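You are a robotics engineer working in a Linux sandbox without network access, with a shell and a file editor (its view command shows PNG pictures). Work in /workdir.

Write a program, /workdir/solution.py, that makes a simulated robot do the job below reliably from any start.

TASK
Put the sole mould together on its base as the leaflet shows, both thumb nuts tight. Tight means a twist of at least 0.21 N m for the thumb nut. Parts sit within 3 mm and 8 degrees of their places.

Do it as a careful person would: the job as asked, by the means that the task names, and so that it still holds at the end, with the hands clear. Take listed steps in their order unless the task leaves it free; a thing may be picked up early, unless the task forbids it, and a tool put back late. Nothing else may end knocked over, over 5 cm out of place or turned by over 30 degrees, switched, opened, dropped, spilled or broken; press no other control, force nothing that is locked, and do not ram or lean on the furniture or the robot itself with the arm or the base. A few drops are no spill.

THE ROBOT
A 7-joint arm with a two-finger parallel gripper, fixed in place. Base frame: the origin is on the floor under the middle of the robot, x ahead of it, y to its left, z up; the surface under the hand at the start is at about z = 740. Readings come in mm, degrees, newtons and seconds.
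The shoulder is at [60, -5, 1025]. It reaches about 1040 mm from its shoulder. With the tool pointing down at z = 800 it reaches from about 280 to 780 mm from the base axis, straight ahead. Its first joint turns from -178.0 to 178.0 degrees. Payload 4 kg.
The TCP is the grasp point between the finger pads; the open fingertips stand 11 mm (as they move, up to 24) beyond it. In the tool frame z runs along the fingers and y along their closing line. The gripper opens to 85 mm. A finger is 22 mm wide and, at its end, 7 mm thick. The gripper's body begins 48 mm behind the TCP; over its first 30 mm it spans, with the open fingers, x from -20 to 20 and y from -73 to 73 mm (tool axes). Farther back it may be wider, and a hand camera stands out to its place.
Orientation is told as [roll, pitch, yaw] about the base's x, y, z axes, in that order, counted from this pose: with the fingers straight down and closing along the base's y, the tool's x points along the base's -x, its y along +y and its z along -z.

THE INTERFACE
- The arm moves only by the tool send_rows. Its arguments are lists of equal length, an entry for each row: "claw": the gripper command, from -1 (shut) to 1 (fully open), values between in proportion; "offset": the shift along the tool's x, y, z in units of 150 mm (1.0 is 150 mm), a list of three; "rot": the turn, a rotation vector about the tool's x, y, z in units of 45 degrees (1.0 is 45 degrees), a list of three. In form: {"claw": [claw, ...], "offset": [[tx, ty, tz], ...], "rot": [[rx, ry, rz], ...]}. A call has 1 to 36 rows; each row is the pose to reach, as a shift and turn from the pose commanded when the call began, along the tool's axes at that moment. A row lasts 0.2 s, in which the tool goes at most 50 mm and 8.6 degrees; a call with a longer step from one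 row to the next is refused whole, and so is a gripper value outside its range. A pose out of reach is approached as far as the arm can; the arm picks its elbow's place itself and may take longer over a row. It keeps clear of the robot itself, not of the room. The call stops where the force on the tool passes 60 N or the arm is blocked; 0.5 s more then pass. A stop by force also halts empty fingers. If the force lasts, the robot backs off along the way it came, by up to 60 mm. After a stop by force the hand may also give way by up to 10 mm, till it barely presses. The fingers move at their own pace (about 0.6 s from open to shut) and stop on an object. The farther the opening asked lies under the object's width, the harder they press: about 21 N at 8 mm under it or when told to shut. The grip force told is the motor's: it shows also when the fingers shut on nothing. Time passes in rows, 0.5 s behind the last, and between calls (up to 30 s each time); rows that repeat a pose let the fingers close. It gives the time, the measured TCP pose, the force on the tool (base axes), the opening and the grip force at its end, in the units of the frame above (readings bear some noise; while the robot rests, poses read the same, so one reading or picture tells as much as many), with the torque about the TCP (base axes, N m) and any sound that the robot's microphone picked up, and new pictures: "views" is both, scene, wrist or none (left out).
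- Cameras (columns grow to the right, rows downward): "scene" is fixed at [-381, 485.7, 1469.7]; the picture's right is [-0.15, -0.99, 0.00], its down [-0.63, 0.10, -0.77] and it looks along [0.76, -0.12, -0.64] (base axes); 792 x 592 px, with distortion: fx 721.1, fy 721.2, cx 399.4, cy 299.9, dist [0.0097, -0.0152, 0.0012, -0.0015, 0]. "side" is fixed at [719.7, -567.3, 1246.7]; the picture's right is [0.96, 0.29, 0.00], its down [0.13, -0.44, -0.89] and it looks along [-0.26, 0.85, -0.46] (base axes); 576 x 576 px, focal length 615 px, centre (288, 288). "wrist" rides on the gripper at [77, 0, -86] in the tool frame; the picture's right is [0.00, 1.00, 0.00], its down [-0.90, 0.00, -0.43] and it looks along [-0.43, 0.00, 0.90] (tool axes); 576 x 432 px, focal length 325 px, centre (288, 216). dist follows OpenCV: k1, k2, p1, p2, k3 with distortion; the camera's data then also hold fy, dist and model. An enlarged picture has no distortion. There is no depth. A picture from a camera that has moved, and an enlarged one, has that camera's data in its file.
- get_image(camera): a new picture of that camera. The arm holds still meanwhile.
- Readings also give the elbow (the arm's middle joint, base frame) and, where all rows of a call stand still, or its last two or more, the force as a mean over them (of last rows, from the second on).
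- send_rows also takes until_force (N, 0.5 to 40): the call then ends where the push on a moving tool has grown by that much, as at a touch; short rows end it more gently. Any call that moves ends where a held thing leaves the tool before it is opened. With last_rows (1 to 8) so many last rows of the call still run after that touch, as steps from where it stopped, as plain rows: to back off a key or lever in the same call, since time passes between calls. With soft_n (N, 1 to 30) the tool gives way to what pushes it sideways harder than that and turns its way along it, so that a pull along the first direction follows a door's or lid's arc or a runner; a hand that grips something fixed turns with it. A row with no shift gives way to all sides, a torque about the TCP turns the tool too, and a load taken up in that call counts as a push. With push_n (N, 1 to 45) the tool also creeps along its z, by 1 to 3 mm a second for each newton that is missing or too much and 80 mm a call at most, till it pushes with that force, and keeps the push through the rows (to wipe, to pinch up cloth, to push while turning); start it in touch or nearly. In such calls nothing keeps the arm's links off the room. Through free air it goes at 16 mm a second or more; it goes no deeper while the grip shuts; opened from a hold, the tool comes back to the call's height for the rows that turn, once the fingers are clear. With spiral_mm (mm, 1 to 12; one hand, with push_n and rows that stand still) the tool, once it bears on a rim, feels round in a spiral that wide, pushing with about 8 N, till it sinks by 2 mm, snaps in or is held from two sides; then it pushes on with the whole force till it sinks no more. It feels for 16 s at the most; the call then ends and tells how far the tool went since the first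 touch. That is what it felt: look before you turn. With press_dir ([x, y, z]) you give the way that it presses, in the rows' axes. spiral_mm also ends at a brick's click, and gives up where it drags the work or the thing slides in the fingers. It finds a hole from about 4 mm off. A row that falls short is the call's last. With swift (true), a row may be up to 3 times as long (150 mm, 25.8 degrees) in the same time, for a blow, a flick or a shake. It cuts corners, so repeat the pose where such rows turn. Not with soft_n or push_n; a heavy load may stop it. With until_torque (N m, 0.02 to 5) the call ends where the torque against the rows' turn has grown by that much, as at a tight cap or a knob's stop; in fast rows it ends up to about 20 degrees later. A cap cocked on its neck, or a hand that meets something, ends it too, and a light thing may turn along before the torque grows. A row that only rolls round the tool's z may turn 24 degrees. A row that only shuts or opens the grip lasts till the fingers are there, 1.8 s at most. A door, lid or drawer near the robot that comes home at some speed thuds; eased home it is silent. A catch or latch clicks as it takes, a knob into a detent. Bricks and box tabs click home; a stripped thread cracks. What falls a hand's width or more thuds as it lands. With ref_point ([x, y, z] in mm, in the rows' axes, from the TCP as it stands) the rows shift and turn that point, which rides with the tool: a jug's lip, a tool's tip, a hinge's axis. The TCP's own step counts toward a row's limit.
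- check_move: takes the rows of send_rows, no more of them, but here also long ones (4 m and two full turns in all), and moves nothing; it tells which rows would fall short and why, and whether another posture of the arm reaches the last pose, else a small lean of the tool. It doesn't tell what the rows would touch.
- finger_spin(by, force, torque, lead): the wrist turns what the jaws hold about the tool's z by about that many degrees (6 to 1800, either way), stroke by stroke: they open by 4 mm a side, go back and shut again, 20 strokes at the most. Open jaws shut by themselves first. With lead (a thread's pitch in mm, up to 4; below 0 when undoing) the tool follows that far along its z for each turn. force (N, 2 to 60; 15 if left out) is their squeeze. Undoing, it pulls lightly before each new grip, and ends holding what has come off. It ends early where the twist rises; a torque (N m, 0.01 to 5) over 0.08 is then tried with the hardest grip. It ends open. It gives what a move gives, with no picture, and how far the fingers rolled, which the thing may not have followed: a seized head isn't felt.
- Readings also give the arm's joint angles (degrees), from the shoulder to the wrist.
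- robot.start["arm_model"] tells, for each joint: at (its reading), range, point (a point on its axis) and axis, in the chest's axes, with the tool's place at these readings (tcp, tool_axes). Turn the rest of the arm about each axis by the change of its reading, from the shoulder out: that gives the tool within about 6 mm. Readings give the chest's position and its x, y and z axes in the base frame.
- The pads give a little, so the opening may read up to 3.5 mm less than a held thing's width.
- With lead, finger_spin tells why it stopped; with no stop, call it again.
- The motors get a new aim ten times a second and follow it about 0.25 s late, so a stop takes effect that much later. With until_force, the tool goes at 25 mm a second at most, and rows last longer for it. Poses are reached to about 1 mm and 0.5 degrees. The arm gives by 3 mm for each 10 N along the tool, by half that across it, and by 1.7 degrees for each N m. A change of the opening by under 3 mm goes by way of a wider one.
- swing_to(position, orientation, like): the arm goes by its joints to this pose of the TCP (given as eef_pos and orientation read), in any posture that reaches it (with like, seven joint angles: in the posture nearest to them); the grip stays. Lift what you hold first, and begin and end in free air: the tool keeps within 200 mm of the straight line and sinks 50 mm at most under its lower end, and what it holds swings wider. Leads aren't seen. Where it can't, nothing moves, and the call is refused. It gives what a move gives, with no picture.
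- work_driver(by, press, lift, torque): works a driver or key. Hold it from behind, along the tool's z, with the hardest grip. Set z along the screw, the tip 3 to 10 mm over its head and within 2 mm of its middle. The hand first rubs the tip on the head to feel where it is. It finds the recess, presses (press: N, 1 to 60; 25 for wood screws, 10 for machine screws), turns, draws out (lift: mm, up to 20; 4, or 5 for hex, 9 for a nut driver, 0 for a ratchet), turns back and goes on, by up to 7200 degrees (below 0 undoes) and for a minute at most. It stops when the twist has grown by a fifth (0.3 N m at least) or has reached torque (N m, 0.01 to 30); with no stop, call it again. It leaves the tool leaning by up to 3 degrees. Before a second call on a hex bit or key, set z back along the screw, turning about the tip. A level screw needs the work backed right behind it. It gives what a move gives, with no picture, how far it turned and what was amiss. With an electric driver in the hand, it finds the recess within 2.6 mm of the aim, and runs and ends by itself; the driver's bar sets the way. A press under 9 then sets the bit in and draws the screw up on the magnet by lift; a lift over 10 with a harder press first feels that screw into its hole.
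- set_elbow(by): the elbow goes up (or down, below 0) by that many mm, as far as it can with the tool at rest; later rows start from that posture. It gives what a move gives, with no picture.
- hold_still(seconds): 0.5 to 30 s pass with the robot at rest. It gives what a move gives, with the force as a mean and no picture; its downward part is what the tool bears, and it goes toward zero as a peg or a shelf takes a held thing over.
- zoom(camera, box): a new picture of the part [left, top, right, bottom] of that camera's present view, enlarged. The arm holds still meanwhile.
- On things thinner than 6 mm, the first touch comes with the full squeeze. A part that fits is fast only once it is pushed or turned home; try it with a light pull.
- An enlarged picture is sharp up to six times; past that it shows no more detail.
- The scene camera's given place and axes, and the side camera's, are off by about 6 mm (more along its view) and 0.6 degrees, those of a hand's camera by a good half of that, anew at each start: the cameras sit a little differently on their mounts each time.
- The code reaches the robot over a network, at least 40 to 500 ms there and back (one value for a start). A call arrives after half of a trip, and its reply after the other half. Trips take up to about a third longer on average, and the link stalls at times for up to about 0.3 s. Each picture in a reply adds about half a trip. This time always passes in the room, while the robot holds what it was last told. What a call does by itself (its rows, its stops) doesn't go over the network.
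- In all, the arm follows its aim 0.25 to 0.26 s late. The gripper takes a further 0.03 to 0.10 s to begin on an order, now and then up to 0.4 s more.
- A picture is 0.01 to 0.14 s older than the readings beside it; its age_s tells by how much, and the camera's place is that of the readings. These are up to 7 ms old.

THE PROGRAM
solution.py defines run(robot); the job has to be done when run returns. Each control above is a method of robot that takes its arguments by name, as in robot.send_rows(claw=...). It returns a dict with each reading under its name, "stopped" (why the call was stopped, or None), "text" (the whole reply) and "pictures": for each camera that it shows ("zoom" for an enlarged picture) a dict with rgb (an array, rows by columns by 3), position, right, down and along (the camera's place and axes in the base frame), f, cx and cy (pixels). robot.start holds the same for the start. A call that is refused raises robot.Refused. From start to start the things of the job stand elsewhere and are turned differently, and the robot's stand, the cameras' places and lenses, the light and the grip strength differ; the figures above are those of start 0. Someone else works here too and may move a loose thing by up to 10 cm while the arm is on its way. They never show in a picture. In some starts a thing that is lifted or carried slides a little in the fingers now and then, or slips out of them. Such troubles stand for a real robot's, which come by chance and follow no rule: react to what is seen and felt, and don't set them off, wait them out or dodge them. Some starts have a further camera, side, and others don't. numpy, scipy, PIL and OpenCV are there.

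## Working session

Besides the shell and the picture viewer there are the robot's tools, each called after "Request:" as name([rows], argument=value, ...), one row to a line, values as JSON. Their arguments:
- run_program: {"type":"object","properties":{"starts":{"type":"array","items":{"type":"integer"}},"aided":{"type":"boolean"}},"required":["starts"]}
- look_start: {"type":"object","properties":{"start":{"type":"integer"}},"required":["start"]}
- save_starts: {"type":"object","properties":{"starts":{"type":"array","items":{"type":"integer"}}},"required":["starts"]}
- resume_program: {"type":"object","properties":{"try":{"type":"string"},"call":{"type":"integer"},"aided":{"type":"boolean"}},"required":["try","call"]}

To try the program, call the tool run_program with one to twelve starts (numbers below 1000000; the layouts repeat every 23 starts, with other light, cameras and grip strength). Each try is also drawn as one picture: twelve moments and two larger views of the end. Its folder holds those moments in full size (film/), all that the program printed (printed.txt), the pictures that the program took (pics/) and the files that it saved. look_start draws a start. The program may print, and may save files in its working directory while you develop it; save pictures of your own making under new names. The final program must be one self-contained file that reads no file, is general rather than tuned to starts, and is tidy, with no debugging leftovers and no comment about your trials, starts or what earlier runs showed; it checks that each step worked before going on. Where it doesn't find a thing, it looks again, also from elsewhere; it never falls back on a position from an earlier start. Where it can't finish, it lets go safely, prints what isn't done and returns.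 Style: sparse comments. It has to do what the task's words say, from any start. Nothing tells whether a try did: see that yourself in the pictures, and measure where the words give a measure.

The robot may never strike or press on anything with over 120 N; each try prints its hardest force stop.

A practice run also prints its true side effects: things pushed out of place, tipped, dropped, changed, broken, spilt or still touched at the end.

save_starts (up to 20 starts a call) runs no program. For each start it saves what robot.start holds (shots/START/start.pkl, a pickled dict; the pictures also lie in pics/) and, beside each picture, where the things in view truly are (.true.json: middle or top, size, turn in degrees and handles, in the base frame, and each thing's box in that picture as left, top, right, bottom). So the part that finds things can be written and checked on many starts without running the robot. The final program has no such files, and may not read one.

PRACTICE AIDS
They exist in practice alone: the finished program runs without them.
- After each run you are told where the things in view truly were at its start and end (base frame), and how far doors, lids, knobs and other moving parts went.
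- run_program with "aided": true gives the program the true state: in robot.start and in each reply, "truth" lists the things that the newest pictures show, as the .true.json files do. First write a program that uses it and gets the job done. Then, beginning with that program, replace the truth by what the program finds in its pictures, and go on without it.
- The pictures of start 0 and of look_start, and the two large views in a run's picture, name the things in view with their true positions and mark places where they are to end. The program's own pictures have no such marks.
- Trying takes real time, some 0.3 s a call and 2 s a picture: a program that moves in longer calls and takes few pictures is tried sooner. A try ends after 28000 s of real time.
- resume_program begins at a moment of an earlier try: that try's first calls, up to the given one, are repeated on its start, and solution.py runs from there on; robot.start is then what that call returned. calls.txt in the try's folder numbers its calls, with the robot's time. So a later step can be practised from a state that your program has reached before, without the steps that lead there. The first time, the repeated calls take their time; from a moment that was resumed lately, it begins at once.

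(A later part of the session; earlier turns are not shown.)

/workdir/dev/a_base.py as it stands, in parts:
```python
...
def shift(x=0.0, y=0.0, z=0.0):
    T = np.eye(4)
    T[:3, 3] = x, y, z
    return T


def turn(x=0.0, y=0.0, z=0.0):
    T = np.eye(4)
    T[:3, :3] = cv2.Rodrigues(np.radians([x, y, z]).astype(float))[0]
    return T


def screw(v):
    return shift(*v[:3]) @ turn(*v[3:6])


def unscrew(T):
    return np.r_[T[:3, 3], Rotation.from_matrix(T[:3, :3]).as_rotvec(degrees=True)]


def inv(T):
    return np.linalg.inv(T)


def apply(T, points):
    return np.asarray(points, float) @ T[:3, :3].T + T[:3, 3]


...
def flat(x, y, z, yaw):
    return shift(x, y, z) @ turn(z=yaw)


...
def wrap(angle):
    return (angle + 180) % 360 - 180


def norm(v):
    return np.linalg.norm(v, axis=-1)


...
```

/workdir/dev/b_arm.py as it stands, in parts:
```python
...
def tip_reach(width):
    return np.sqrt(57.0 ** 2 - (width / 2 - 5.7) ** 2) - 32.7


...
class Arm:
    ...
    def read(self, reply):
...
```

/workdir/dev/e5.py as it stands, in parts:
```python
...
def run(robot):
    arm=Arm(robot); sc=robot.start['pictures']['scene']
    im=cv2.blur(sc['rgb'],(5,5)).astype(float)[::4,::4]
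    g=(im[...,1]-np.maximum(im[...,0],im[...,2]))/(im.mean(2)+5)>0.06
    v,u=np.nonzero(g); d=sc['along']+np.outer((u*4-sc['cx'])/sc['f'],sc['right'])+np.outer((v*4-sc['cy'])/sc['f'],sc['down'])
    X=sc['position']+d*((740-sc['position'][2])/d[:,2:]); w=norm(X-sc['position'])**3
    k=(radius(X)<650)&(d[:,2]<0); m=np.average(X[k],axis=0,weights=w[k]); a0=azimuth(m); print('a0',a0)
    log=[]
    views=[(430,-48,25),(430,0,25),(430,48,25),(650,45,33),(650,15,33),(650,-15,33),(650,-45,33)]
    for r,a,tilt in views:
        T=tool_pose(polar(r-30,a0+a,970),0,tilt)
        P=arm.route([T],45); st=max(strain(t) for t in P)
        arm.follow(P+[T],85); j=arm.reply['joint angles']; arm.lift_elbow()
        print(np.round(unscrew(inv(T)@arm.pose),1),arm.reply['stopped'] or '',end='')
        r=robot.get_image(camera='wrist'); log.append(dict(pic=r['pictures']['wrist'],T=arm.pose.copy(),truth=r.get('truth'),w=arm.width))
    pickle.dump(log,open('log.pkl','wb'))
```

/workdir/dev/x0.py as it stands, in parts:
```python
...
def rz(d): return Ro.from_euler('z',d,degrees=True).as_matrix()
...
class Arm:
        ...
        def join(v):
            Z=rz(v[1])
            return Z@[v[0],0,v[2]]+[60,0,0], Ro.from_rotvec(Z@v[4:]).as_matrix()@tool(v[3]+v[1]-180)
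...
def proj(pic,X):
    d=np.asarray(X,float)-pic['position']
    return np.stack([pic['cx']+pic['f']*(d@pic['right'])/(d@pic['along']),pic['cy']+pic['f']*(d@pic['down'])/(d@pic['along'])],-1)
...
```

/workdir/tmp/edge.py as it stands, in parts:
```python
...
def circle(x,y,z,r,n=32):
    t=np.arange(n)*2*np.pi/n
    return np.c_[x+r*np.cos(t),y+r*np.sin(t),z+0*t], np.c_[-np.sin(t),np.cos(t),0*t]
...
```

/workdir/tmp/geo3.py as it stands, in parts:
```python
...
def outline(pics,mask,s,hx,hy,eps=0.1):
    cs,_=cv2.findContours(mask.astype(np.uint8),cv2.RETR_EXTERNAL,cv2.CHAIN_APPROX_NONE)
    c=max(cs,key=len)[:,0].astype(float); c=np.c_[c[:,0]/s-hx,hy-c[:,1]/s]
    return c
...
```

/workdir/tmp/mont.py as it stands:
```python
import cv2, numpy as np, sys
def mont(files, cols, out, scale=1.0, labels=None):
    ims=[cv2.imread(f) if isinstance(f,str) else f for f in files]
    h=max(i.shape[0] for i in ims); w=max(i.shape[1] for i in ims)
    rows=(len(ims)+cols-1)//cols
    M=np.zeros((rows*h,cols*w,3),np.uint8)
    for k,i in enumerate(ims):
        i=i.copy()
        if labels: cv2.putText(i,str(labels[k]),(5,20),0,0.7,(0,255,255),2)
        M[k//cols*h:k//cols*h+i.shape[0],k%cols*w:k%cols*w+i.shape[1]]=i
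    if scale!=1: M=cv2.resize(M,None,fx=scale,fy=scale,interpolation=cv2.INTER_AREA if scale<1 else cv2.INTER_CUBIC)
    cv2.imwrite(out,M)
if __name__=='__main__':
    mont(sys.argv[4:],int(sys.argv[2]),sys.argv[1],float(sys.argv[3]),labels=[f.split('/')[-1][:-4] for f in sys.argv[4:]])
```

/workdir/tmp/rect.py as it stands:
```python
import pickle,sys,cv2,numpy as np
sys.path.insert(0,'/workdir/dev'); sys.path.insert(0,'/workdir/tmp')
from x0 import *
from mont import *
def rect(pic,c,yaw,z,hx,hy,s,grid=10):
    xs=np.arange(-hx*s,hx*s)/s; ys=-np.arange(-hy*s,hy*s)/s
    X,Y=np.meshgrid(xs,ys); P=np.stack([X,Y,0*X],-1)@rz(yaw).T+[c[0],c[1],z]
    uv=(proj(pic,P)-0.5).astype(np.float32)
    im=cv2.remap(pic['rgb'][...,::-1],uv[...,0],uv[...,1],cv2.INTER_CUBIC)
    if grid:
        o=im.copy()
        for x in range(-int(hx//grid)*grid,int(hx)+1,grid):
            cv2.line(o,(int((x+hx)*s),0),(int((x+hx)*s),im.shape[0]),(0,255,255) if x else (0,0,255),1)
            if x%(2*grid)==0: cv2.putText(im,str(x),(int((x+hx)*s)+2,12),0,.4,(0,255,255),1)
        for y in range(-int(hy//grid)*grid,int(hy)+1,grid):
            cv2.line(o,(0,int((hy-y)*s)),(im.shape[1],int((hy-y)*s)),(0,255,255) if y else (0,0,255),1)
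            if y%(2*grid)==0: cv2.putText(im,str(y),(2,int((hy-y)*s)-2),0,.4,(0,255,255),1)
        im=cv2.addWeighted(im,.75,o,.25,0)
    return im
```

View /workdir/tmp/a.png

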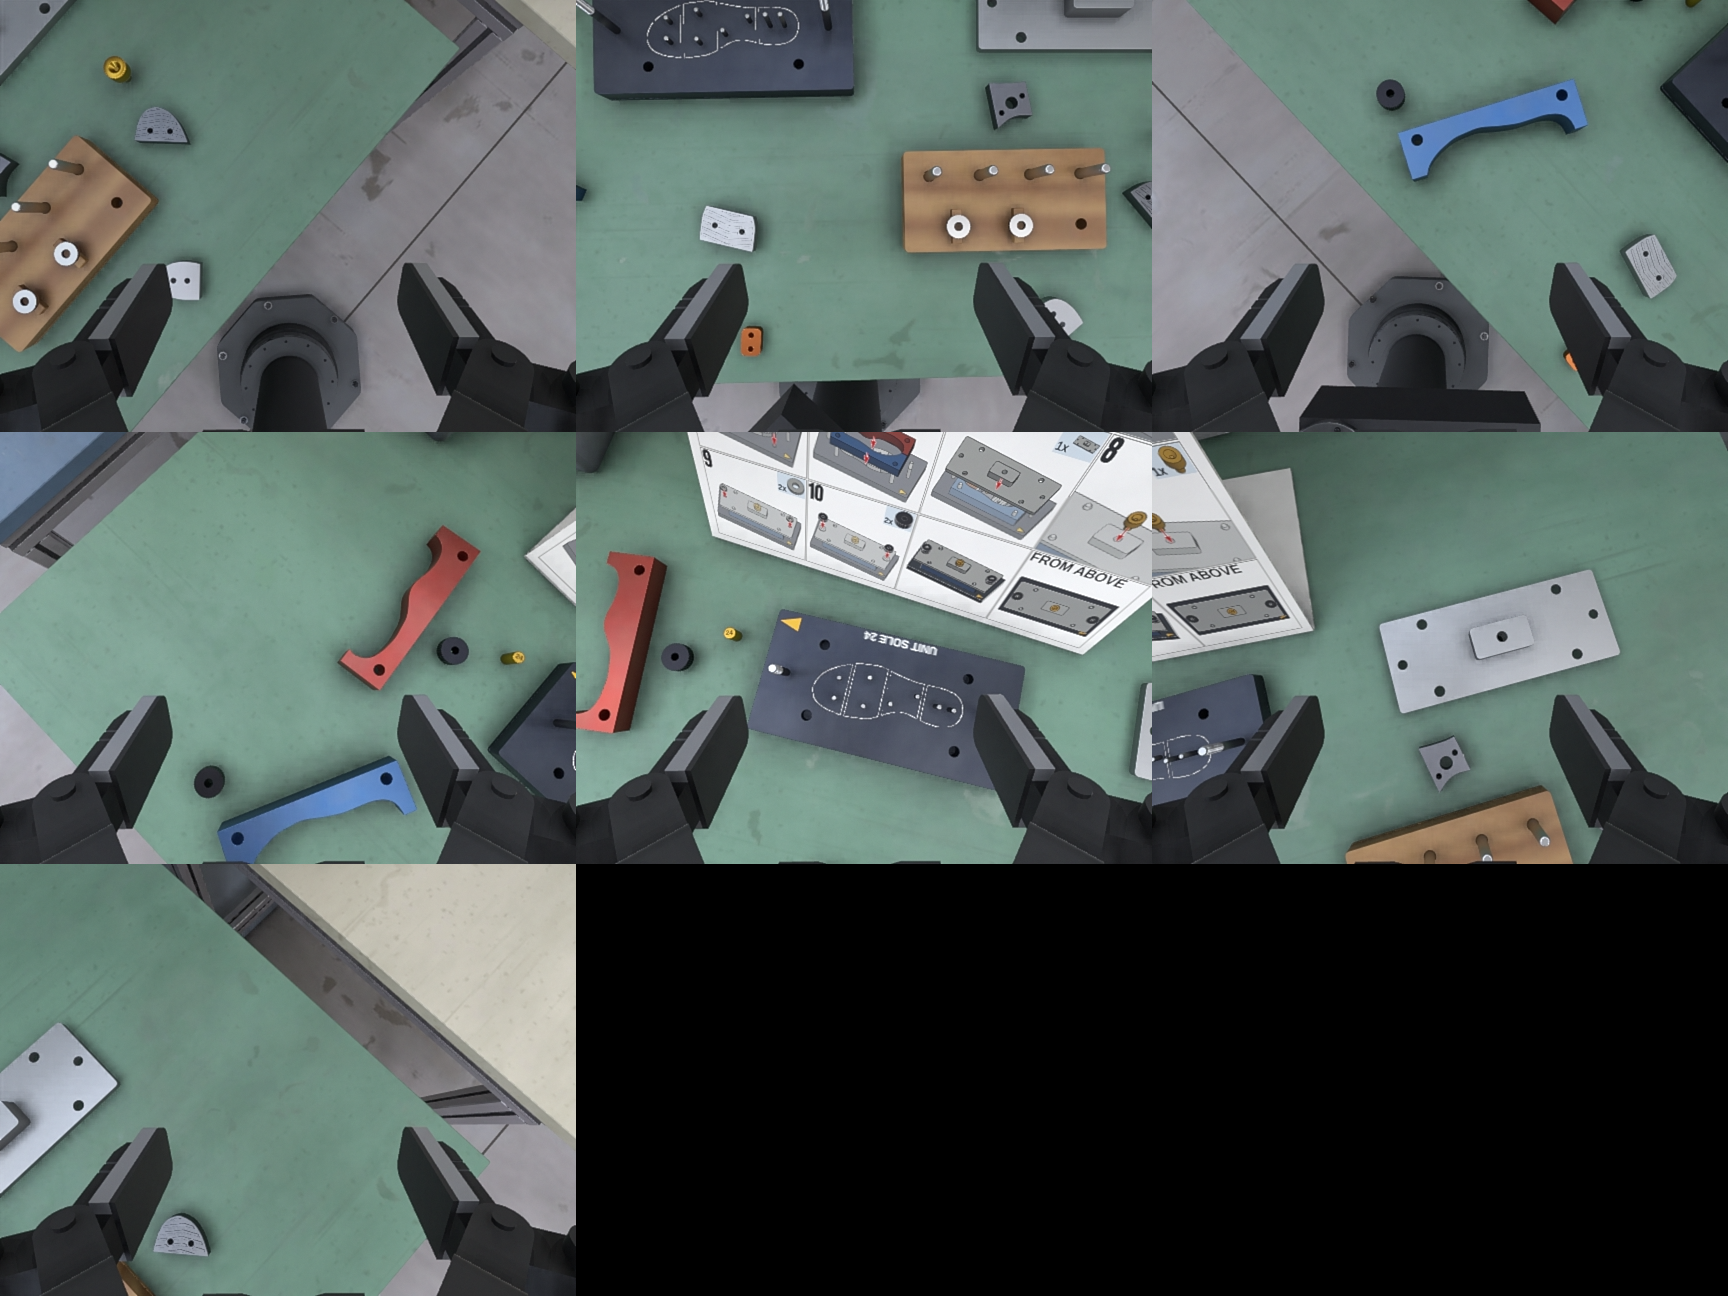

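```bash
cd /workdir/tmp; cat > v2.py <<'E'
import pickle,sys
from mont import *
for name in ('004_start0','006_start0'):
    L=pickle.load(open(f'../runs/{name}/log.pkl','rb'))
    print([(i,l['tag']) for i,l in enumerate(L)])
E
python3 v2.py
```

```text
[(0, 'toe insert'), (1, 'toe insert z'), (2, 'rack'), (3, 'rack z'), (4, 'rack z'), (5, 'rack z'), (6, 'rack z'), (7, 'washer'), (8, 'washer z'), (9, 'mould lid'), (10, 'mould lid z'), (11, 'mould lid z'), (12, 'mould lid z'), (13, 'mould lid z'), (14, 'sprue bush'), (15, 'sprue bush z'), (16, 'mould base'), (17, 'mould base z'), (18, 'mould base z'), (19, 'mould base z'), (20, 'mould base z'), (21, 'heel core'), (22, 'heel core z'), (23, 'heel insert'), (24, 'heel insert z'), (25, 'ball insert'), (26, 'ball insert z'), (27, 'side frame'), (28, 'side frame z'), (29, 'side frame z'), (30, 'side frame z'), (31, 'side frame z'), (32, 'waist insert'), (33, 'waist insert z'), (34, 'side frame'), (35, 'side frame z'), (36, 'side frame z'), (37, 'side frame z'), (38, 'side frame z'), (39, 'nuts'), (40, 'nuts z'), (41, 'nuts z'), (42, 'nuts z'), (43, 'nuts z'), (44, 'size plug'), (45, 'size plug z')]
[(0, 'rack'), (1, 'rack'), (2, 'rack'), (3, 'rack'), (4, 'washer'), (5, 'pin'), (6, 'bush'), (7, 'lid'), (8, 'washer'), (9, 'pin'), (10, 'bush'), (11, 'lid'), (12, 'plug'), (13, 'nut'), (14, 'plug'), (15, 'nut'), (16, 'plug'), (17, 'nut'), (18, 'hand'), (19, 'fingers'), (20, 'hand'), (21, 'fingers'), (22, 'hand'), (23, 'fingers'), (24, 'hand'), (25, 'fingers'), (26, 'hand'), (27, 'fingers'), (28, 'hand'), (29, 'fingers'), (30, 'hand'), (31, 'fingers')]
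```

```bash
cd /workdir/tmp; cat > v2.py <<'E'
import pickle,sys
from mont import *
A=pickle.load(open(f'../runs/004_start0/log.pkl','rb'));B=pickle.load(open(f'../runs/006_start0/log.pkl','rb'))
L=[A[i] for i in (8,15,45)]+[B[i] for i in (4,5,6,12,13,15,18,24,30)]
mont([l['pic']['rgb'][...,::-1] for l in L],3,'a.png',0.8,labels=[l['tag']+str(l['w']) for l in L])
E
python3 v2.py
```

```text
(no output)
```

View /workdir/tmp/a.png

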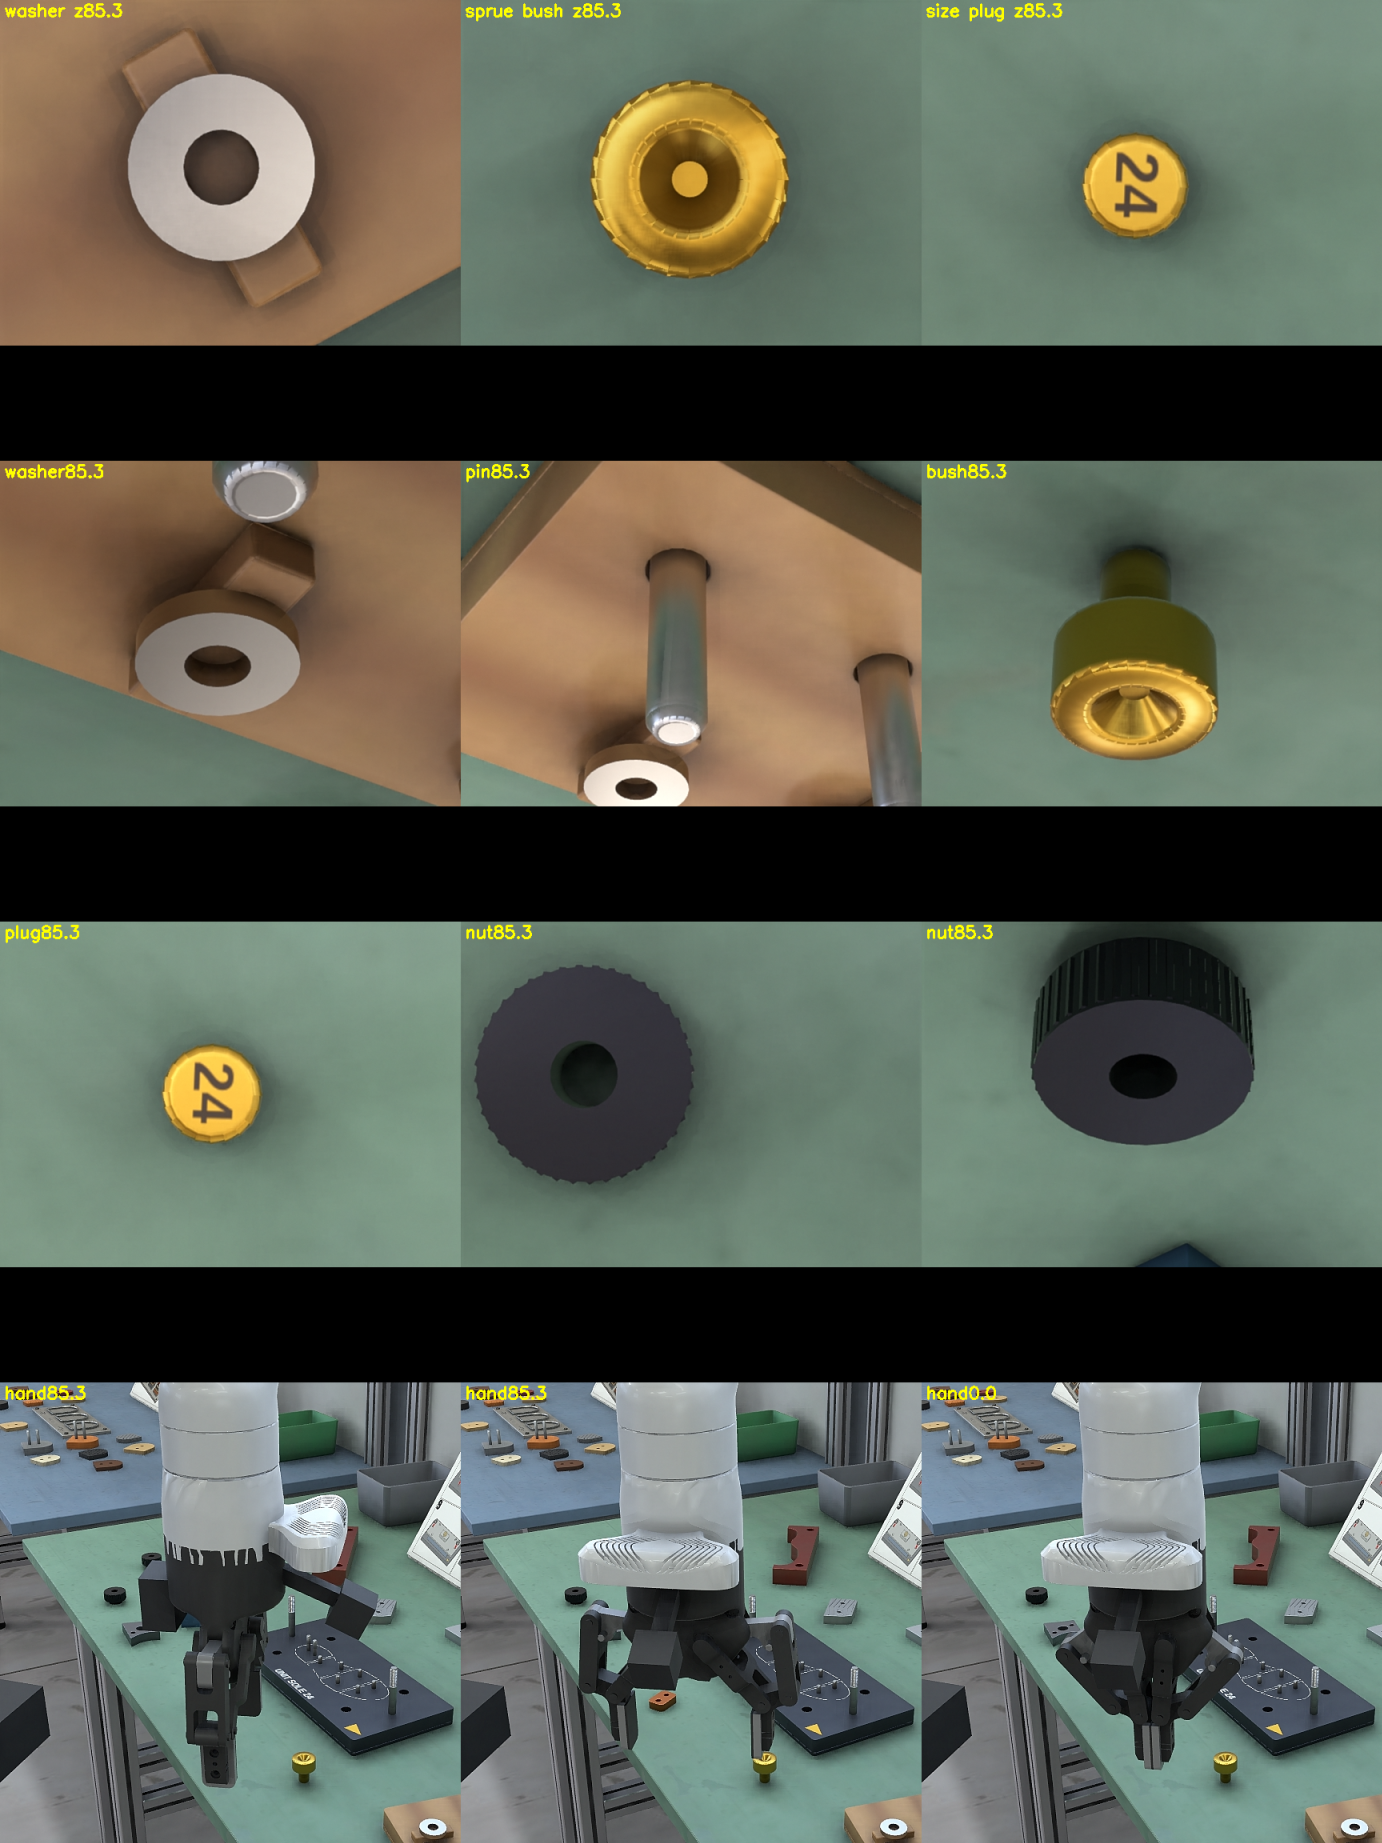

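```bash
cd /workdir/tmp; cat > col.py <<'E'
import pickle,glob
from rect import *
from collections import defaultdict
S=defaultdict(list)
for f in sorted(glob.glob('../runs/00[89]*/log.pkl')):
    L=pickle.load(open(f,'rb'))
    tab=[]
    for l in L:
        im=cv2.blur(l['pic']['rgb'],(3,3)).astype(float)+4
        g=(im[...,1]-np.maximum(im[...,0],im[...,2]))/im.mean(2)>0.06
        if g.mean()>.1: tab.append(np.median(im[g],0))
    t=np.median(tab,0); ta=np.log(t/t[1])
    print(f[8:-8],t,ta[[0,2]],np.array(tab)[:,1])
    for l in L:
        im=cv2.blur(l['pic']['rgb'],(3,3)).astype(float)+4
        g=(im[...,1]-np.maximum(im[...,0],im[...,2]))/im.mean(2)>0.06
        if g.mean()<.1: continue
        tg=np.median(im[g],0)[1]
        for o in l['truth'] or []:
            n=o['name']; off={'mould base':[(90,20),(-90,20),(0,45)],'side frame':[(83,0),(-83,0)],'mould lid':[(55,0),(-55,0)],'heel insert':[(0,10),(0,-10)],'toe insert':[(0,0),(3,0)],'ball insert':[(0,0),(8,0)],'waist insert':[(5,-14),(10,-12)],'heel core':[(0,0),(0,4)],'size plug':[(0,0)],'sprue bush':[(6,0),(-6,0)],'washer':[(7,0),(-7,0),(0,7)],'guide pin':[(0,0)]}[n]
            z=760 if n=='mould base' else 748 if n=='mould lid' else o['foot_top_z'][1]
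            P=np.c_[off,np.zeros(len(off))]@rz(o['yaw']).T+[*o['centre'][:2],z]
            uv=proj(l['pic'],P).astype(int)
            if (uv<5).any() or uv[:,0].max()>570 or uv[:,1].max()>255: continue
            c=np.median(im[uv[:,1],uv[:,0]],0); a=np.log(c/c[1])
            if n=='side frame': n+=str(a[0]>0)
            S[n].append([a[0],a[2],a[0]-ta[0],a[2]-ta[2],c[1]/tg])
for n,v in S.items():
    print(n,len(v),*np.percentile(v,[10,50,90],axis=0).T)
E
python3 col.py
```

```text
008_start0 [122. 147. 131.] [-0.19 -0.12] [157. 153. 147. 152. 144. 135. 141.]
008_start4 [108. 128. 111.] [-0.17 -0.14] [128. 129. 150. 131. 104. 112. 120.]
009_start1 [144. 168. 141.] [-0.15 -0.18] [162. 186. 172. 168. 157. 169. 158.]
009_start10 [ 95. 118. 104.] [-0.22 -0.13] [122. 116. 123. 118. 129. 115. 113.]
009_start14 [119. 133. 114.] [-0.11 -0.15] [130. 148. 163. 143. 130. 121. 133.]
009_start15 [116. 140. 122.] [-0.19 -0.14] [140. 138. 137. 145. 141. 135. 147.]
009_start19 [126. 152. 134.] [-0.19 -0.13] [156. 146. 149. 161. 152. 142. 157.]
009_start2 [113. 144. 131.] [-0.24 -0.09] [127. 144. 141. 157. 152. 133. 144.]
009_start5 [134. 166. 153.] [-0.21 -0.08] [166. 175. 182. 164. 150. 163. 176.]
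toe insert 8 [-0.06 -0.02  0.04] [0.   0.09 0.11] [0.16 0.18 0.21] [0.15 0.19 0.23] [0.84 0.91 1.02]
guide pin 38 [-0.02  0.02  0.26] [-0.3  -0.01  0.03] [0.14 0.22 0.43] [-0.15  0.09  0.15] [0.88 1.22 1.59]
sprue bush 10 [0.13 0.24 0.25] [-1.05 -0.87 -0.62] [0.33 0.41 0.47] [-0.93 -0.75 -0.47] [0.81 1.01 1.2 ]
washer 12 [-0.02  0.02  0.32] [-0.3  -0.01  0.05] [0.16 0.24 0.47] [-0.17  0.12  0.16] [0.72 1.32 1.58]
mould base 7 [-0.1  -0.07 -0.01] [0.16 0.19 0.23] [0.11 0.12 0.15] [0.29 0.34 0.35] [0.5  0.53 0.56]
side frameFalse 5 [-0.35 -0.32 -0.29] [0.33 0.34 0.36] [-0.13 -0.12 -0.11] [0.43 0.45 0.48] [0.88 0.96 0.98]
size plug 11 [-0.15  0.15  0.21] [-0.85 -0.72 -0.16] [0.01 0.34 0.44] [-0.72 -0.64 -0.01] [0.91 1.02 1.2 ]
heel insert 7 [-0.01  0.01  0.02] [0.01 0.04 0.06] [0.17 0.2  0.21] [0.16 0.17 0.18] [1.28 1.39 1.46]
ball insert 10 [-0.03  0.01  0.06] [-0.    0.02  0.04] [0.17 0.2  0.21] [0.12 0.15 0.17] [1.3  1.35 1.39]
side frameTrue 6 [0.66 0.69 0.71] [-0.1  -0.05 -0.02] [0.86 0.88 0.91] [0.05 0.07 0.1 ] [0.54 0.61 0.65]
mould lid 14 [-0.03  0.01  0.05] [-0.02  0.02  0.07] [0.17 0.2  0.22] [0.1  0.14 0.2 ] [1.16 1.28 1.38]
waist insert 9 [-0.04  0.    0.05] [0.02 0.06 0.1 ] [0.17 0.2  0.24] [0.15 0.17 0.24] [0.93 0.98 1.05]
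heel core 7 [0.2  0.46 0.54] [-0.51 -0.45 -0.35] [0.36 0.64 0.72] [-0.37 -0.3  -0.17] [0.77 0.9  1.04]
```

```bash
cd /workdir/dev; cat > c_shapes.py <<'E'
# ---------------------------------------------------------------- parts

def disc(r, x=0.0, y=0.0):
    a = (np.arange(48) + 0.5) * np.pi / 24
    return np.c_[x + r * np.cos(a), y + r * np.sin(a)]


def slab(length, width, r, x=0.0, y=0.0):
    return disc(r, x, y) + np.sign(disc(1)) * [length / 2 - r, width / 2 - r]


def pairs(*numbers):
    return np.reshape(numbers, (-1, 2)).astype(float)


def lifted(xy, z):
    return np.c_[xy, np.full(len(xy), float(z))]


def trace(polygon):
    """Points spread along a closed polygon, and the outward normals there."""
    sides = np.roll(polygon, -1, 0) - polygon
    ends = np.r_[0, np.cumsum(norm(sides))]
    count = int(np.clip(ends[-1], 20, 70 + ends[-1] / 5))
    at = (np.arange(count) + 0.5) * ends[-1] / count
    i = np.searchsorted(ends, at) - 1
    along = sides[i] / norm(sides[i])[:, None]
    sense = np.sign(cv2.contourArea(polygon.astype(np.float32), True))
    return polygon[i] + along * (at - ends[i])[:, None], sense * along[:, ::-1] * [1, -1]


class Prism:
    """An upright piece of a part; holes are (x, y, radius), marks are polygons printed on its top."""

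    def __init__(self, outline, low, high, holes=(), marks=(), foot=True):
        self.outline, self.low, self.high, self.foot = outline, low, high, foot
        self.holes = [disc(r, x, y) for x, y, r in holes]
        self.rim = trace(outline)
        self.inner = [trace(p) for p in [*self.holes, *marks]]
        self.centre = outline.mean(0)
        self.round = np.ptp(norm(outline - self.centre)) < 0.01

    def edges(self, eye):
        """Points, directions and kinds (0 rim, 1 hole or mark, 2 side) of the edges turned to the eye."""
        xy, out = self.rim
        lines = [(xy, out, self.high, 0)] + [(p, n, self.high, 1) for p, n in self.inner]
        if self.foot:
            seen = ((eye[:2] - xy) * out).sum(1) * (self.high - self.low) > 1.5 * norm(eye)
            lines.append((xy[seen], out[seen], self.low, 2))
        rows = [np.c_[lifted(p, z), lifted(n[:, ::-1] * [-1, 1], 0), np.full(len(p), kind)] for p, n, z, kind in lines]
        r, d = norm(xy[0] - self.centre), eye[:2] - self.centre
        if self.round and norm(d) > 0.25 * norm(eye) and self.high - self.low > 5:
            for side in (1, -1):
                a = np.arctan2(d[1], d[0]) + side * np.arccos(min(r / norm(d), 1))
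                x, y = self.centre + r * np.array([np.cos(a), np.sin(a)])
                rows.append([(x, y, z, 0, 0, 1, 2) for z in np.arange(self.low + 1, self.high - 0.5, 1.5)])
        return np.vstack(rows)


class Shape:
    """A kind of part, its origin on its underside. Its face is the prism that it is known by.

    Grips are (x, y, closing direction, width, height of the fingertips); turns counts its equal headings,
    0 for a round part.
    """

    def __init__(self, name, colour, prisms, grips=(), turns=1, face=0, spot=None):
        self.name, self.colour, self.grips, self.turns, self.spot = name, colour, grips, turns, spot
        self.face = prisms[face]
        self.prisms = sorted(prisms, key=lambda p: -p.high)
        self.height = self.prisms[0].high
        self.reach = max(norm(p.outline).max() for p in prisms)
        grid = np.linspace(-self.reach, self.reach, 25 if self.reach > 50 else 13)
        depth = {(x, y): min([cv2.pointPolygonTest(self.face.outline.astype(np.float32), (x, y), True)] +
                             [-cv2.pointPolygonTest(h.astype(np.float32), (x, y), True) for h in self.face.holes])
                 for x in grid for y in grid}
        self.skin = np.array([p for p, d in depth.items() if d > 1.2])
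        self.around = (self.face.rim[0] + self.face.rim[1] * (3 + 0.6 * self.face.high))[::3]


def sole_piece(name, x, y, outline, holes, grips, colour='grey', height=12):
    """A flat part that is given in the base's axes, and its place on the base."""
    prism = Prism(outline - [x, y], 0, height, [(a - x, b - y, r) for a, b, r in holes])
    shape = Shape(name, colour, [prism], [(a - x, b - y, *rest) for a, b, *rest in grips])
    shape.seat = shift(x, y)
    return shape


def spun(width, depth):
    return [(0, 0, a, width, depth) for a in range(0, 180, 15)]


PIN_HOLES = [(x, y) for x in (-74, 74) for y in (-36, 36)]
STUDS = [(-104, 0), (104, 0)]
DOWELS = [(-61, -2, 18.7), (-47, -2, 18.7), (-27, -7, 8.7), (-3, 6, 8.7), (22, 14, 8.7), (22, -14, 8.7),
          (51, 13, 8.7), (51, -7, 8.7)]
PLATE = 20.0

BASE = Shape('base', 'navy', [
    Prism(slab(256, 124, 3), 0, PLATE, [(x, y, 5.3) for x, y in PIN_HOLES], [pairs(104, -43, 104, -57, 124, -50)]),
    *[Prism(disc(3.8, x, y), PLATE, PLATE + 51.5, foot=False) for x, y in STUDS],
    *[Prism(disc(2.3, x, y), PLATE, PLATE + h - 0.3, foot=False) for x, y, h in DOWELS]], spot=(110, -50, 'brass'))
HEEL = sole_piece('heel insert', -55, -2, pairs(
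    -70.4, 10.7, -72.1, 8.6, -73.7, 5.6, -74.8, 1.8, -75.2, -1.5, -75.1, -3.5, -73.8, -8.6, -72.3, -11.9, -69.9, -14.8,
    -66.9, -17.1, -62.8, -19, -55.6, -20.6, -49.3, -21.1, -34.7, -20.9, -34.7, 15.1, -40.9, 16.5, -48.4, 17.3,
    -51.8, 17.3, -59.2, 16.2, -62.5, 15.4, -67, 13.4),
    [(-61, -2, 3), (-47, -2, 3)], [(-49, -1.9, 90, 38.4, 2.5), (-55, -2, 0, 40.5, 2.5)])
WAIST = sole_piece('waist insert', -15, -3, pairs(
    3, 20, -3.8, 15.7, -7.3, 13.9, -11.1, 12.6, -15, 11.8, -19, 11.6, -22.5, 11.9, -33.3, 14.3, -33.3, -20.9,
    -26.3, -20.9, -18.8, -21.8, -7.7, -23.7, 3, -26.1),
    [(-27, -7, 3), (-3, 6, 3), (-15, -2, 6.6)], [(-21.5, -4.3, 85, 36, 2.5), (-15.15, -3, 0, 36.3, 2.5)])
BALL = sole_piece('ball insert', 22, 0, pairs(
    39.4, 28.5, 32.8, 28.4, 18.4, 26.6, 13.9, 25.5, 10.3, 24.1, 7.1, 22.5, 4.6, 20.9, 4.6, -26.6, 10.6, -27.9,
    13.8, -28.2, 18.3, -28.2, 33, -26.6, 39.4, -25.2),
    [(22, 14, 3), (22, -14, 3)], [(24, -0.2, 97, 54.7, 2.5), (22, 0, 0, 34.8, 2.5)])
TOE = sole_piece('toe insert', 58, 2, pairs(
    65.7, 22.6, 60.6, 24.8, 55.2, 26.3, 44.1, 28, 41, 28.2, 41, -24.6, 45, -23.1, 51, -20.4, 55.1, -18.3, 58.9, -16,
    62.4, -13.5, 65.9, -10.6, 68.8, -7.6, 71.5, -3.9, 73.7, 1.1, 74.8, 4.7, 75.2, 6.5, 75.2, 9.1, 73.7, 13.9,
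    71.8, 17.4, 69.2, 20.3),
    [(51, 13, 3), (51, -7, 3)], [(58.1, 6, 0, 34.2, 2.5), (45.1, 1.3, 81, 52.2, 2.5)])
RED = sole_piece('red side frame', 0, 36, pairs(
    -90, 48, -90, 0.7, -77, 0.7, -75, 6.6, -72.6, 10.6, -68.1, 14.5, -62.1, 17.1, -56.1, 18.2, -48.1, 18.6, -38.1, 17.4,
    -23.1, 13.7, -19.1, 13.3, -15.1, 13.5, -11.2, 14.4, -8.2, 15.6, 6.8, 24.3, 12.9, 26.9, 17.9, 28.1, 34.9, 30.2,
    39.9, 30.3, 55.9, 27.9, 62.9, 25.6, 67, 23.7, 69.9, 21.7, 73.4, 17.8, 75, 14.8, 76.7, 9.8, 76.7, 5.8, 75.6, 0.7,
    90, 0.7, 90, 48),
    [(-74, 36, 5.8), (74, 36, 5.8)], [(-18, 30.6, 90, 34.7, 14), (36, 38.5, 90, 19, 14)], 'red', 24)
BLUE = sole_piece('blue side frame', 0, -36, pairs(
    90, -48, 90, -0.9, 75, -0.9, 72.9, -5.3, 70.8, -8.3, 67.2, -12.1, 64.4, -14.5, 56.4, -19.8, 44.3, -25.5,
    39.3, -27.2, 33.3, -28.5, 17.2, -30.2, 10.2, -29.6, -3.7, -26.3, -22.8, -23.2, -29.9, -22.9, -51.8, -23.1,
    -55.8, -22.6, -62.8, -21.1, -65.8, -19.8, -70.7, -16.4, -73.3, -13.5, -75.4, -9.5, -76.7, -4.5, -77, -0.9,
    -90, -0.9, -90, -48),
    [(-74, -36, 5.8), (74, -36, 5.8)], [(19, -38.6, 90, 18.8, 14), (-26, -35.5, 90, 25.1, 14)], 'blue', 24)
CORE = Shape('heel core', 'orange', [Prism(slab(27.6, 19.6, 5), 0, 9, [(-7, 0, 3.1), (7, 0, 3.1)])],
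             [(0, 0, 90, 19.6, 2), (0, 0, 0, 27.6, 2)], turns=2)
LID = Shape('lid', 'grey', [
    Prism(slab(236, 96, 4), 0, 8, [(x, y, 5.7) for x, y in PIN_HOLES] + [(x, y, 5.2) for x, y in STUDS]),
    Prism(slab(60, 32, 4), 8, 24, [(0, 0, 5.57)])], [(0, 0, 90, 32, 10.5), (0, 0, 0, 60, 10.5)], turns=2)
PLUG = Shape('size plug', 'brass', [Prism(disc(5.9), 0, 20.5)], spun(11.8, 14), turns=0)
PIN = Shape('guide pin', 'grey', [Prism(disc(3.8), 48, 51, foot=False), Prism(disc(5), 1, 48)], spun(10, 33), turns=0)
BUSH = Shape('sprue bush', 'brass', [Prism(disc(10.9), 14, 25.5, [(0, 0, 5.7)]), Prism(disc(5), 0, 14)],
             spun(22, 16), turns=0)
WASHER = Shape('washer', 'grey', [Prism(disc(11), 0, 4, [(0, 0, 4.5)])], spun(22, 0.5), turns=0)
NUT = Shape('thumb nut', 'black', [Prism(disc(14), 0, 14, [(0, 0, 4.2)])], spun(28, 3), turns=0)
RACK = Shape('rack', 'wood', [Prism(slab(200, 100, 4), 0, 18, [(75, -25, 6)])])


E
cat > d_vision.py <<'E'
# ---------------------------------------------------------------- vision

CAMERA = shift(76.7, 0, -86.5) @ turn(y=-25.5) @ turn(z=90)
# log(red / green), log(blue / green), tolerance, least and most brightness against the table
COLOURS = {'table': (-0.19, -0.13, 0.11, 0.2, 3), 'grey': (0.01, 0.04, 0.16, 0.55, 9), 'navy': (-0.06, 0.17, 0.16, 0, 0.9),
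           'black': (0, 0.1, 0.2, 0, 0.7), 'blue': (-0.33, 0.33, 0.22, 0, 9), 'red': (0.7, -0.06, 0.3, 0, 9),
           'orange': (0.48, -0.47, 0.22, 0, 9), 'brass': (0.15, -0.8, 0.42, 0, 9), 'wood': (0.27, -0.3, 0.18, 0, 9)}
LEVEL = np.array([30, 30, 0.001, 0.001, 0.001, 20])


def block(*spans):
    """Corners of a block from (half x, least y, most y, z) cross-sections."""
    return np.array([(x, y, z) for half, a, b, z in spans for x in (-half, half) for y in (a, b)], float)


def finger_blocks(width):
    y, tip = width / 2, tip_reach(width)
    blocks = [block((11, y, y + 7.5, tip), (11, y, y + 13, tip - 38)),
              block((14, y + 3, y + 19, tip - 34), (20, 8 + y / 3, 52 + y / 2, -62))]
    return blocks + [b * [1, -1, 1] for b in blocks]


def sample(image, uv, border=0):
    uv = np.clip(uv - 0.5, -9, 9999).astype(np.float32)
    return cv2.remap(image, np.atleast_2d(uv[..., 0]), np.atleast_2d(uv[..., 1]), cv2.INTER_LINEAR,
                     borderValue=border).reshape(uv.shape[:-1] + image.shape[2:])


class View:
    """A picture of the hand's camera. The mount is the camera's true place against its told one."""

    def __init__(self, picture, width, mount, light=None):
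        self.told = np.eye(4)
        self.told[:3] = np.c_[picture['right'], picture['down'], picture['along'], picture['position']]
        self.f, self.centre, self.width = picture['f'], np.array([picture['cx'], picture['cy']]), width
        rgb = picture['rgb'].astype(np.float32) + 4
        self.size = np.array(rgb.shape[1::-1])
        self.tone = cv2.GaussianBlur(16 * np.sqrt(rgb), (0, 0), 0.8)
        soft = np.log(cv2.GaussianBlur(rgb, (0, 0), 1.2))
        self.chroma = np.dstack([soft[..., 0] - soft[..., 1], soft[..., 2] - soft[..., 1], soft[..., 1]])
        green = (self.chroma[..., :2].max(2) < -0.03) & (self.chroma[..., :2].sum(2) < -0.2)
        self.light = np.array([-0.19, -0.13, 4.9]) if light is None else light.copy()
        if green.mean() > 0.15:
            self.light = np.median(self.chroma[green], axis=0)
        self.remount(mount)

    def remount(self, mount):
        self.pose = self.told @ mount
        self.eye = self.pose[:3, 3]
        self.tool = self.told @ inv(CAMERA)
        self.hand = np.zeros(self.size[::-1], np.uint8)
        for corners in finger_blocks(self.width):
            cv2.fillConvexPoly(self.hand, cv2.convexHull(self.project(apply(self.tool, corners)).astype(np.int32)), 1)

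    def project(self, points):
        local = (points - self.eye) @ self.pose[:3, :3]
        return self.centre + self.f * local[..., :2] / np.maximum(local[..., 2:], 10)

    def ground(self, uv, z):
        rays = np.c_[(uv - self.centre) / self.f, np.ones(len(uv))] @ self.pose[:3, :3].T
        return self.eye + rays * (z - self.eye[2]) / np.minimum(rays[:, 2:], -0.2)

    def colour(self, name):
        a, b, tolerance, least, most = COLOURS[name]
        c = self.chroma - (self.light - [-0.19, -0.13, 0]).astype(np.float32)
        bright = np.exp(c[..., 2])
        return ((np.hypot(c[..., 0] - a, c[..., 1] - b) < tolerance) & (bright > least) & (bright < most)).astype(np.float32)

    def cover(self, mask, prism, T):
        for z in np.linspace(prism.low, prism.high, 2 + int((prism.high - prism.low) / 2.5)):
            cv2.fillPoly(mask, [self.project(apply(T, lifted(prism.outline, z))).astype(np.int32)], 1)

    def hidden(self, bodies=()):
        """The pixels taken up by the fingers and by these (shape, pose) pairs."""
        mask = self.hand.copy()
        for shape, T in bodies:
            for prism in shape.prisms:
                self.cover(mask, prism, T)
        return cv2.dilate(mask, np.ones((5, 5), np.uint8))

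    def edges(self, shape, T, hidden):
        """The shape's edges that are in sight, and the share of its rims and holes that they make up."""
        mask, eye, rows, total = hidden.copy(), apply(inv(T), self.eye), [], 0
        for prism in shape.prisms:
            edges = prism.edges(eye)
            uv = self.project(apply(T, edges[:, :3]))
            rows.append(edges[(sample(mask, uv, 1) == 0) & (uv > 3).all(1) & (uv < self.size - 3).all(1)])
            total += (edges[:, 6] < 2).sum()
            self.cover(mask, prism, T)
        rows = np.vstack(rows)
        return rows, (rows[:, 6] < 2).sum() / total

    def nearest_edges(self, points, directions, span):
        """For each point, the picture's edge across its direction: place, normal and whether there is one."""
        uv = self.project(points)
        along = self.project(points + 0.01 * directions) - uv
        along /= norm(along)[:, None] + 1e-12
        normals = along[:, ::-1] * [-1, 1]
        steps = np.arange(-span - 1, span + 1.01, 0.5)
        line = uv[:, None] + normals[:, None] * steps[:, None]
        strips = [sample(self.tone, np.clip(line + k * along[:, None], 0.5, self.size - 0.5)) for k in (-1, 0, 1)]
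        profile = sum(strips) / 3
        slope = norm(profile[:, 2:] - profile[:, :-2]) / 1.73
        askew = norm(strips[2] - strips[0])[:, 2:-2] / 3.46
        before, here, after = slope[:, :-2], slope[:, 1:-1], slope[:, 2:]
        peak = (here >= before) & (here > after) & (here > 2) & (askew < 0.6 * here)
        merit = peak * np.sqrt(np.minimum(here, 25)) * np.exp(-0.5 * (steps[2:-2] / span) ** 2)
        i = np.arange(len(uv)), merit.argmax(1)
        offset = steps[2:-2][i[1]] + 0.25 * (before - after)[i] / np.minimum((before + after - 2 * here)[i], -1e-6)
        found = peak[i]
        return uv + normals * np.where(found, offset, 0)[:, None], normals, found


class Fit:
    """A shape's pose drawn onto the edges in a view; slack is how far it may stray, in its own axes."""

    def __init__(self, view, shape, guess, slack=LEVEL, hidden=None, span=3.0):
        hidden = view.hidden() if hidden is None else hidden
        stiffness = np.diag(1 / np.square(np.array(slack, float) * [1, 1, 1, 1, 1, 1 if shape.turns else 1e-4]))
        self.shape, self.view, self.pose, self.quality = shape, view, guess, 0.0
        scale = view.f / norm(guess[:3, 3] - view.eye)
        for pixels in np.geomspace(max(span * scale, 2.5), 2, 4):
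            edges, self.seen = view.edges(shape, self.pose, hidden)
            if len(edges) < 10:
                return
            self.points = edges[:, :3]
            self.marks, self.normals, self.found = view.nearest_edges(
                apply(self.pose, self.points), edges[:, 3:6] @ self.pose[:3, :3].T, pixels)
            for _ in range(4):
                miss = self.miss(self.pose)
                slopes = np.array([self.miss(self.pose @ screw(step)) - miss for step in 0.01 * np.eye(6)]) / 0.01
                weighted = slopes * self.found / (1 + (4 * miss / pixels) ** 2)
                strayed = unscrew(inv(guess) @ self.pose)
                self.pose = self.pose @ screw(-np.linalg.solve(weighted @ slopes.T + stiffness,
                                                               weighted @ miss + stiffness @ strayed))
        good = self.found & (abs(self.miss(self.pose)) < 0.5 + 0.3 * scale)
        shares = [good[edges[:, 6] == kind].mean() for kind in (0, 1) if (edges[:, 6] == kind).sum() > 8]
        self.quality = float(np.mean(shares) + min(shares)) / 2 if shares else 0.0

    def miss(self, T):
        return ((self.view.project(apply(T, self.points)) - self.marks) * self.normals).sum(1)

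    def tint(self, colour, xy, z):
        uv = self.view.project(apply(self.pose, lifted(xy, z)))
        seen = sample(self.view.hand, uv, 1) == 0
        return sample(self.view.colour(colour), uv)[seen].mean() if seen.any() else 0.5

    def looks_right(self):
        shape = self.shape
        spot = not shape.spot or self.tint(shape.spot[2], disc(1.5, *shape.spot[:2]), shape.face.high) > 0.6
        return spot and self.tint(shape.colour, shape.skin, shape.face.high) > 0.5


def candidates(view, shape, z, near=None, within=np.inf, count=6):
    """Level poses on the height z at which the picture's edges and colours suggest the shape."""
    cell, top = 2.0 if shape.reach > 50 else 1.0, z + shape.face.high
    corners = view.ground(view.size * pairs(0, 0, 1, 0, 0, 1, 1, 1), top)[:, :2]
    low, high = np.maximum(corners.min(0), view.eye[:2] - 450), np.minimum(corners.max(0), view.eye[:2] + 450)
    if near is not None:
        low, high = np.maximum(low, near[:2] - within), np.minimum(high, near[:2] + within)
    if (high - low < 2 * cell).any():
        return []
    margin = int(norm(shape.around).max() / cell) + 3
    xs, ys = (np.arange(a - margin * cell, b + margin * cell, cell) for a, b in zip(low, high))
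    uv = view.project(np.dstack([*np.meshgrid(xs, ys), np.full((len(ys), len(xs)), top)]))
    seen = 1 - sample(view.hidden().astype(np.float32), uv, 1)
    skin, table = (sample(view.colour(name), uv) * seen for name in (shape.colour, 'table'))
    window = (2 * int(min(shape.reach * 0.6, 30) / cell) + 1,) * 2
    likely = (cv2.blur(skin, window) > 0.2) & (cv2.blur(table + sample(view.colour('wood'), uv), (3 * margin,) * 2) > 0.1)
    rows, columns = np.nonzero(likely[margin:-margin:2, margin:-margin:2])
    if not len(rows):
        return []
    at = (2 * rows + margin) * len(xs) + 2 * columns + margin

    blur = max(0.3, 0.4 * cell * view.f / (view.eye[2] - top))
    tone = sample(cv2.GaussianBlur(view.tone, (0, 0), blur), uv)
    gx, gy = (cv2.Sobel(tone, cv2.CV_32F, k, 1 - k) / 8 for k in (1, 0))
    xx, xy, yy = (gx * gx).sum(2), (gx * gy).sum(2), (gy * gy).sum(2)
    angle, strength = np.arctan2(2 * xy, xx - yy) / 2, np.sqrt(xx + yy)
    ridge = strength > 0.75 * cv2.dilate(strength, np.ones((3, 3)))
    strength = ridge * np.clip((strength - 2) / 6, 0, 1) * cv2.erode(seen, np.ones((3, 3)))
    answer = np.array([np.maximum(cv2.GaussianBlur(cv2.dilate(strength * np.cos(angle - k * np.pi / 12) ** 12, np.ones((3, 3))),
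                                                   (3, 3), 0), 0.4 * (1 - seen)).ravel() for k in range(12)])

    def cells(xy, yaw):
        xy = np.round(xy @ turn(z=yaw)[:2, :2].T / cell).astype(int)
        return xy[:, 1] * len(xs) + xy[:, 0]

    def response(lines, yaw, at):
        xy, normals = (np.vstack(part) for part in zip(*lines))
        xy, normals = xy[::1 + len(xy) // 40], normals[::1 + len(xy) // 40]
        bins = np.round(np.arctan2(normals[:, 1], normals[:, 0]) * 12 / np.pi + yaw / 15).astype(int) % 12
        return answer[bins, at[:, None] + cells(xy, yaw)].mean(1)

    scored, skin = [], np.maximum(skin, 0.5 * (1 - seen)).ravel()
    for yaw in np.arange(0, 360 / shape.turns, min(12, 130 * cell / shape.reach)) if shape.turns else [0.0]:
        tint = skin[at[:, None] + cells(shape.skin[::1 + len(shape.skin) // 20], yaw)].mean(1)
        spots, tint = at[tint > 0.5], tint[tint > 0.5]
        score = response([shape.face.rim], yaw, spots)
        if shape.face.inner:
            score = 0.6 * score + 0.4 * response(shape.face.inner, yaw, spots)
        score *= 0.6 + 0.4 * tint
        scored += [(score[i], xs[spots[i] % len(xs)], ys[spots[i] // len(xs)], yaw)
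                   for i in np.argsort(-score)[:12 * count] if score[i] > 0.4]
    best = []
    for _, x, y, yaw in sorted(scored, reverse=True):
        if len(best) < count and all(np.hypot(x - a, y - b) > 5 * cell or abs(wrap((yaw - c) * shape.turns)) > 30
                                     for a, b, c in best):
            best.append((x, y, yaw))
    return [flat(x, y, z, yaw) for x, y, yaw in best]


def find(view, shape, z, slack=LEVEL, **where):
    """The places where the shape lies in the view, the surest first."""
    hidden = view.hidden()
    fits = [Fit(view, shape, T, slack, hidden) for T in candidates(view, shape, z, **where)]
    fits = [f for f in fits if f.quality > 0.55 and f.seen > 0.5 and f.looks_right()]
    return sorted(fits, key=lambda f: -f.quality)


E
cd ../tmp; cat > lib.py <<'E'
import pickle,sys,time,glob
src=''.join(open('/workdir/dev/'+f).read() for f in ('a_base.py','b_arm.py','c_shapes.py','d_vision.py'))
exec(compile(src,'lib','exec'))
from mont import mont
np.set_printoptions(precision=2,suppress=True,linewidth=200)
def paint(view,rgb,bodies=(),s=1,hand=True,hidden=None):
    im=cv2.resize(rgb[...,::-1],None,fx=s,fy=s,interpolation=cv2.INTER_CUBIC)
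    if hand:
        for c in cv2.findContours(view.hand,cv2.RETR_LIST,cv2.CHAIN_APPROX_NONE)[0]: cv2.polylines(im,[(c*s).astype(np.int32)],True,(255,255,0))
    for shape,T in bodies:
        e,_=view.edges(shape,T,view.hand if hidden is None else hidden)
        for u,k in zip(view.project(apply(T,e[:,:3]))*s-.5,e[:,6]):
            cv2.circle(im,(int(u[0]*16),int(u[1]*16)),10,[(0,0,255),(255,0,255),(0,255,255)][int(k)],-1,cv2.LINE_AA,4)
    return im
M0=screw([2.22,0.09,4.52,0.05,0,0.12])
E
cat > t1.py <<'E'
from lib import *
B=pickle.load(open(f'../runs/006_start0/log.pkl','rb'))
ims=[]
for l in B[19::2]:
    print(l['tag'],l['w'],l['pic']['f'],l['pic']['rgb'].shape)
    v=View(l['pic'],l['w'],M0)
    T=np.eye(4);T[:3,:3]=l['R'];T[:3,3]=l['p']; print(unscrew(inv(T)@v.tool))
    ims.append(paint(v,l['pic']['rgb']))
mont(ims[1:],3,'a.png',0.8)
E
python3 t1.py
```

```text
fingers 85.3 324.9 (432, 576, 3)
[ 0.18  1.09  0.3  -0.11  0.06 -0.05]
fingers 42.4 324.9 (432, 576, 3)
[-0.02  1.    0.04 -0.09  0.09 -0.02]
fingers 0.0 324.9 (432, 576, 3)
[ 0.27  1.2   0.1  -0.09  0.04  0.04]
fingers 85.3 324.9 (432, 576, 3)
[ 1.42 -0.1   0.32  0.02  0.17 -0.05]
fingers 42.3 324.9 (432, 576, 3)
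[ 1.28 -0.02  0.4  -0.    0.09 -0.04]
fingers 21.6 324.9 (432, 576, 3)
[ 1.28  0.22  0.23  0.05  0.17 -0.05]
fingers 0.0 324.9 (432, 576, 3)
[ 1.16  0.03  0.07  0.01  0.19 -0.04]
```

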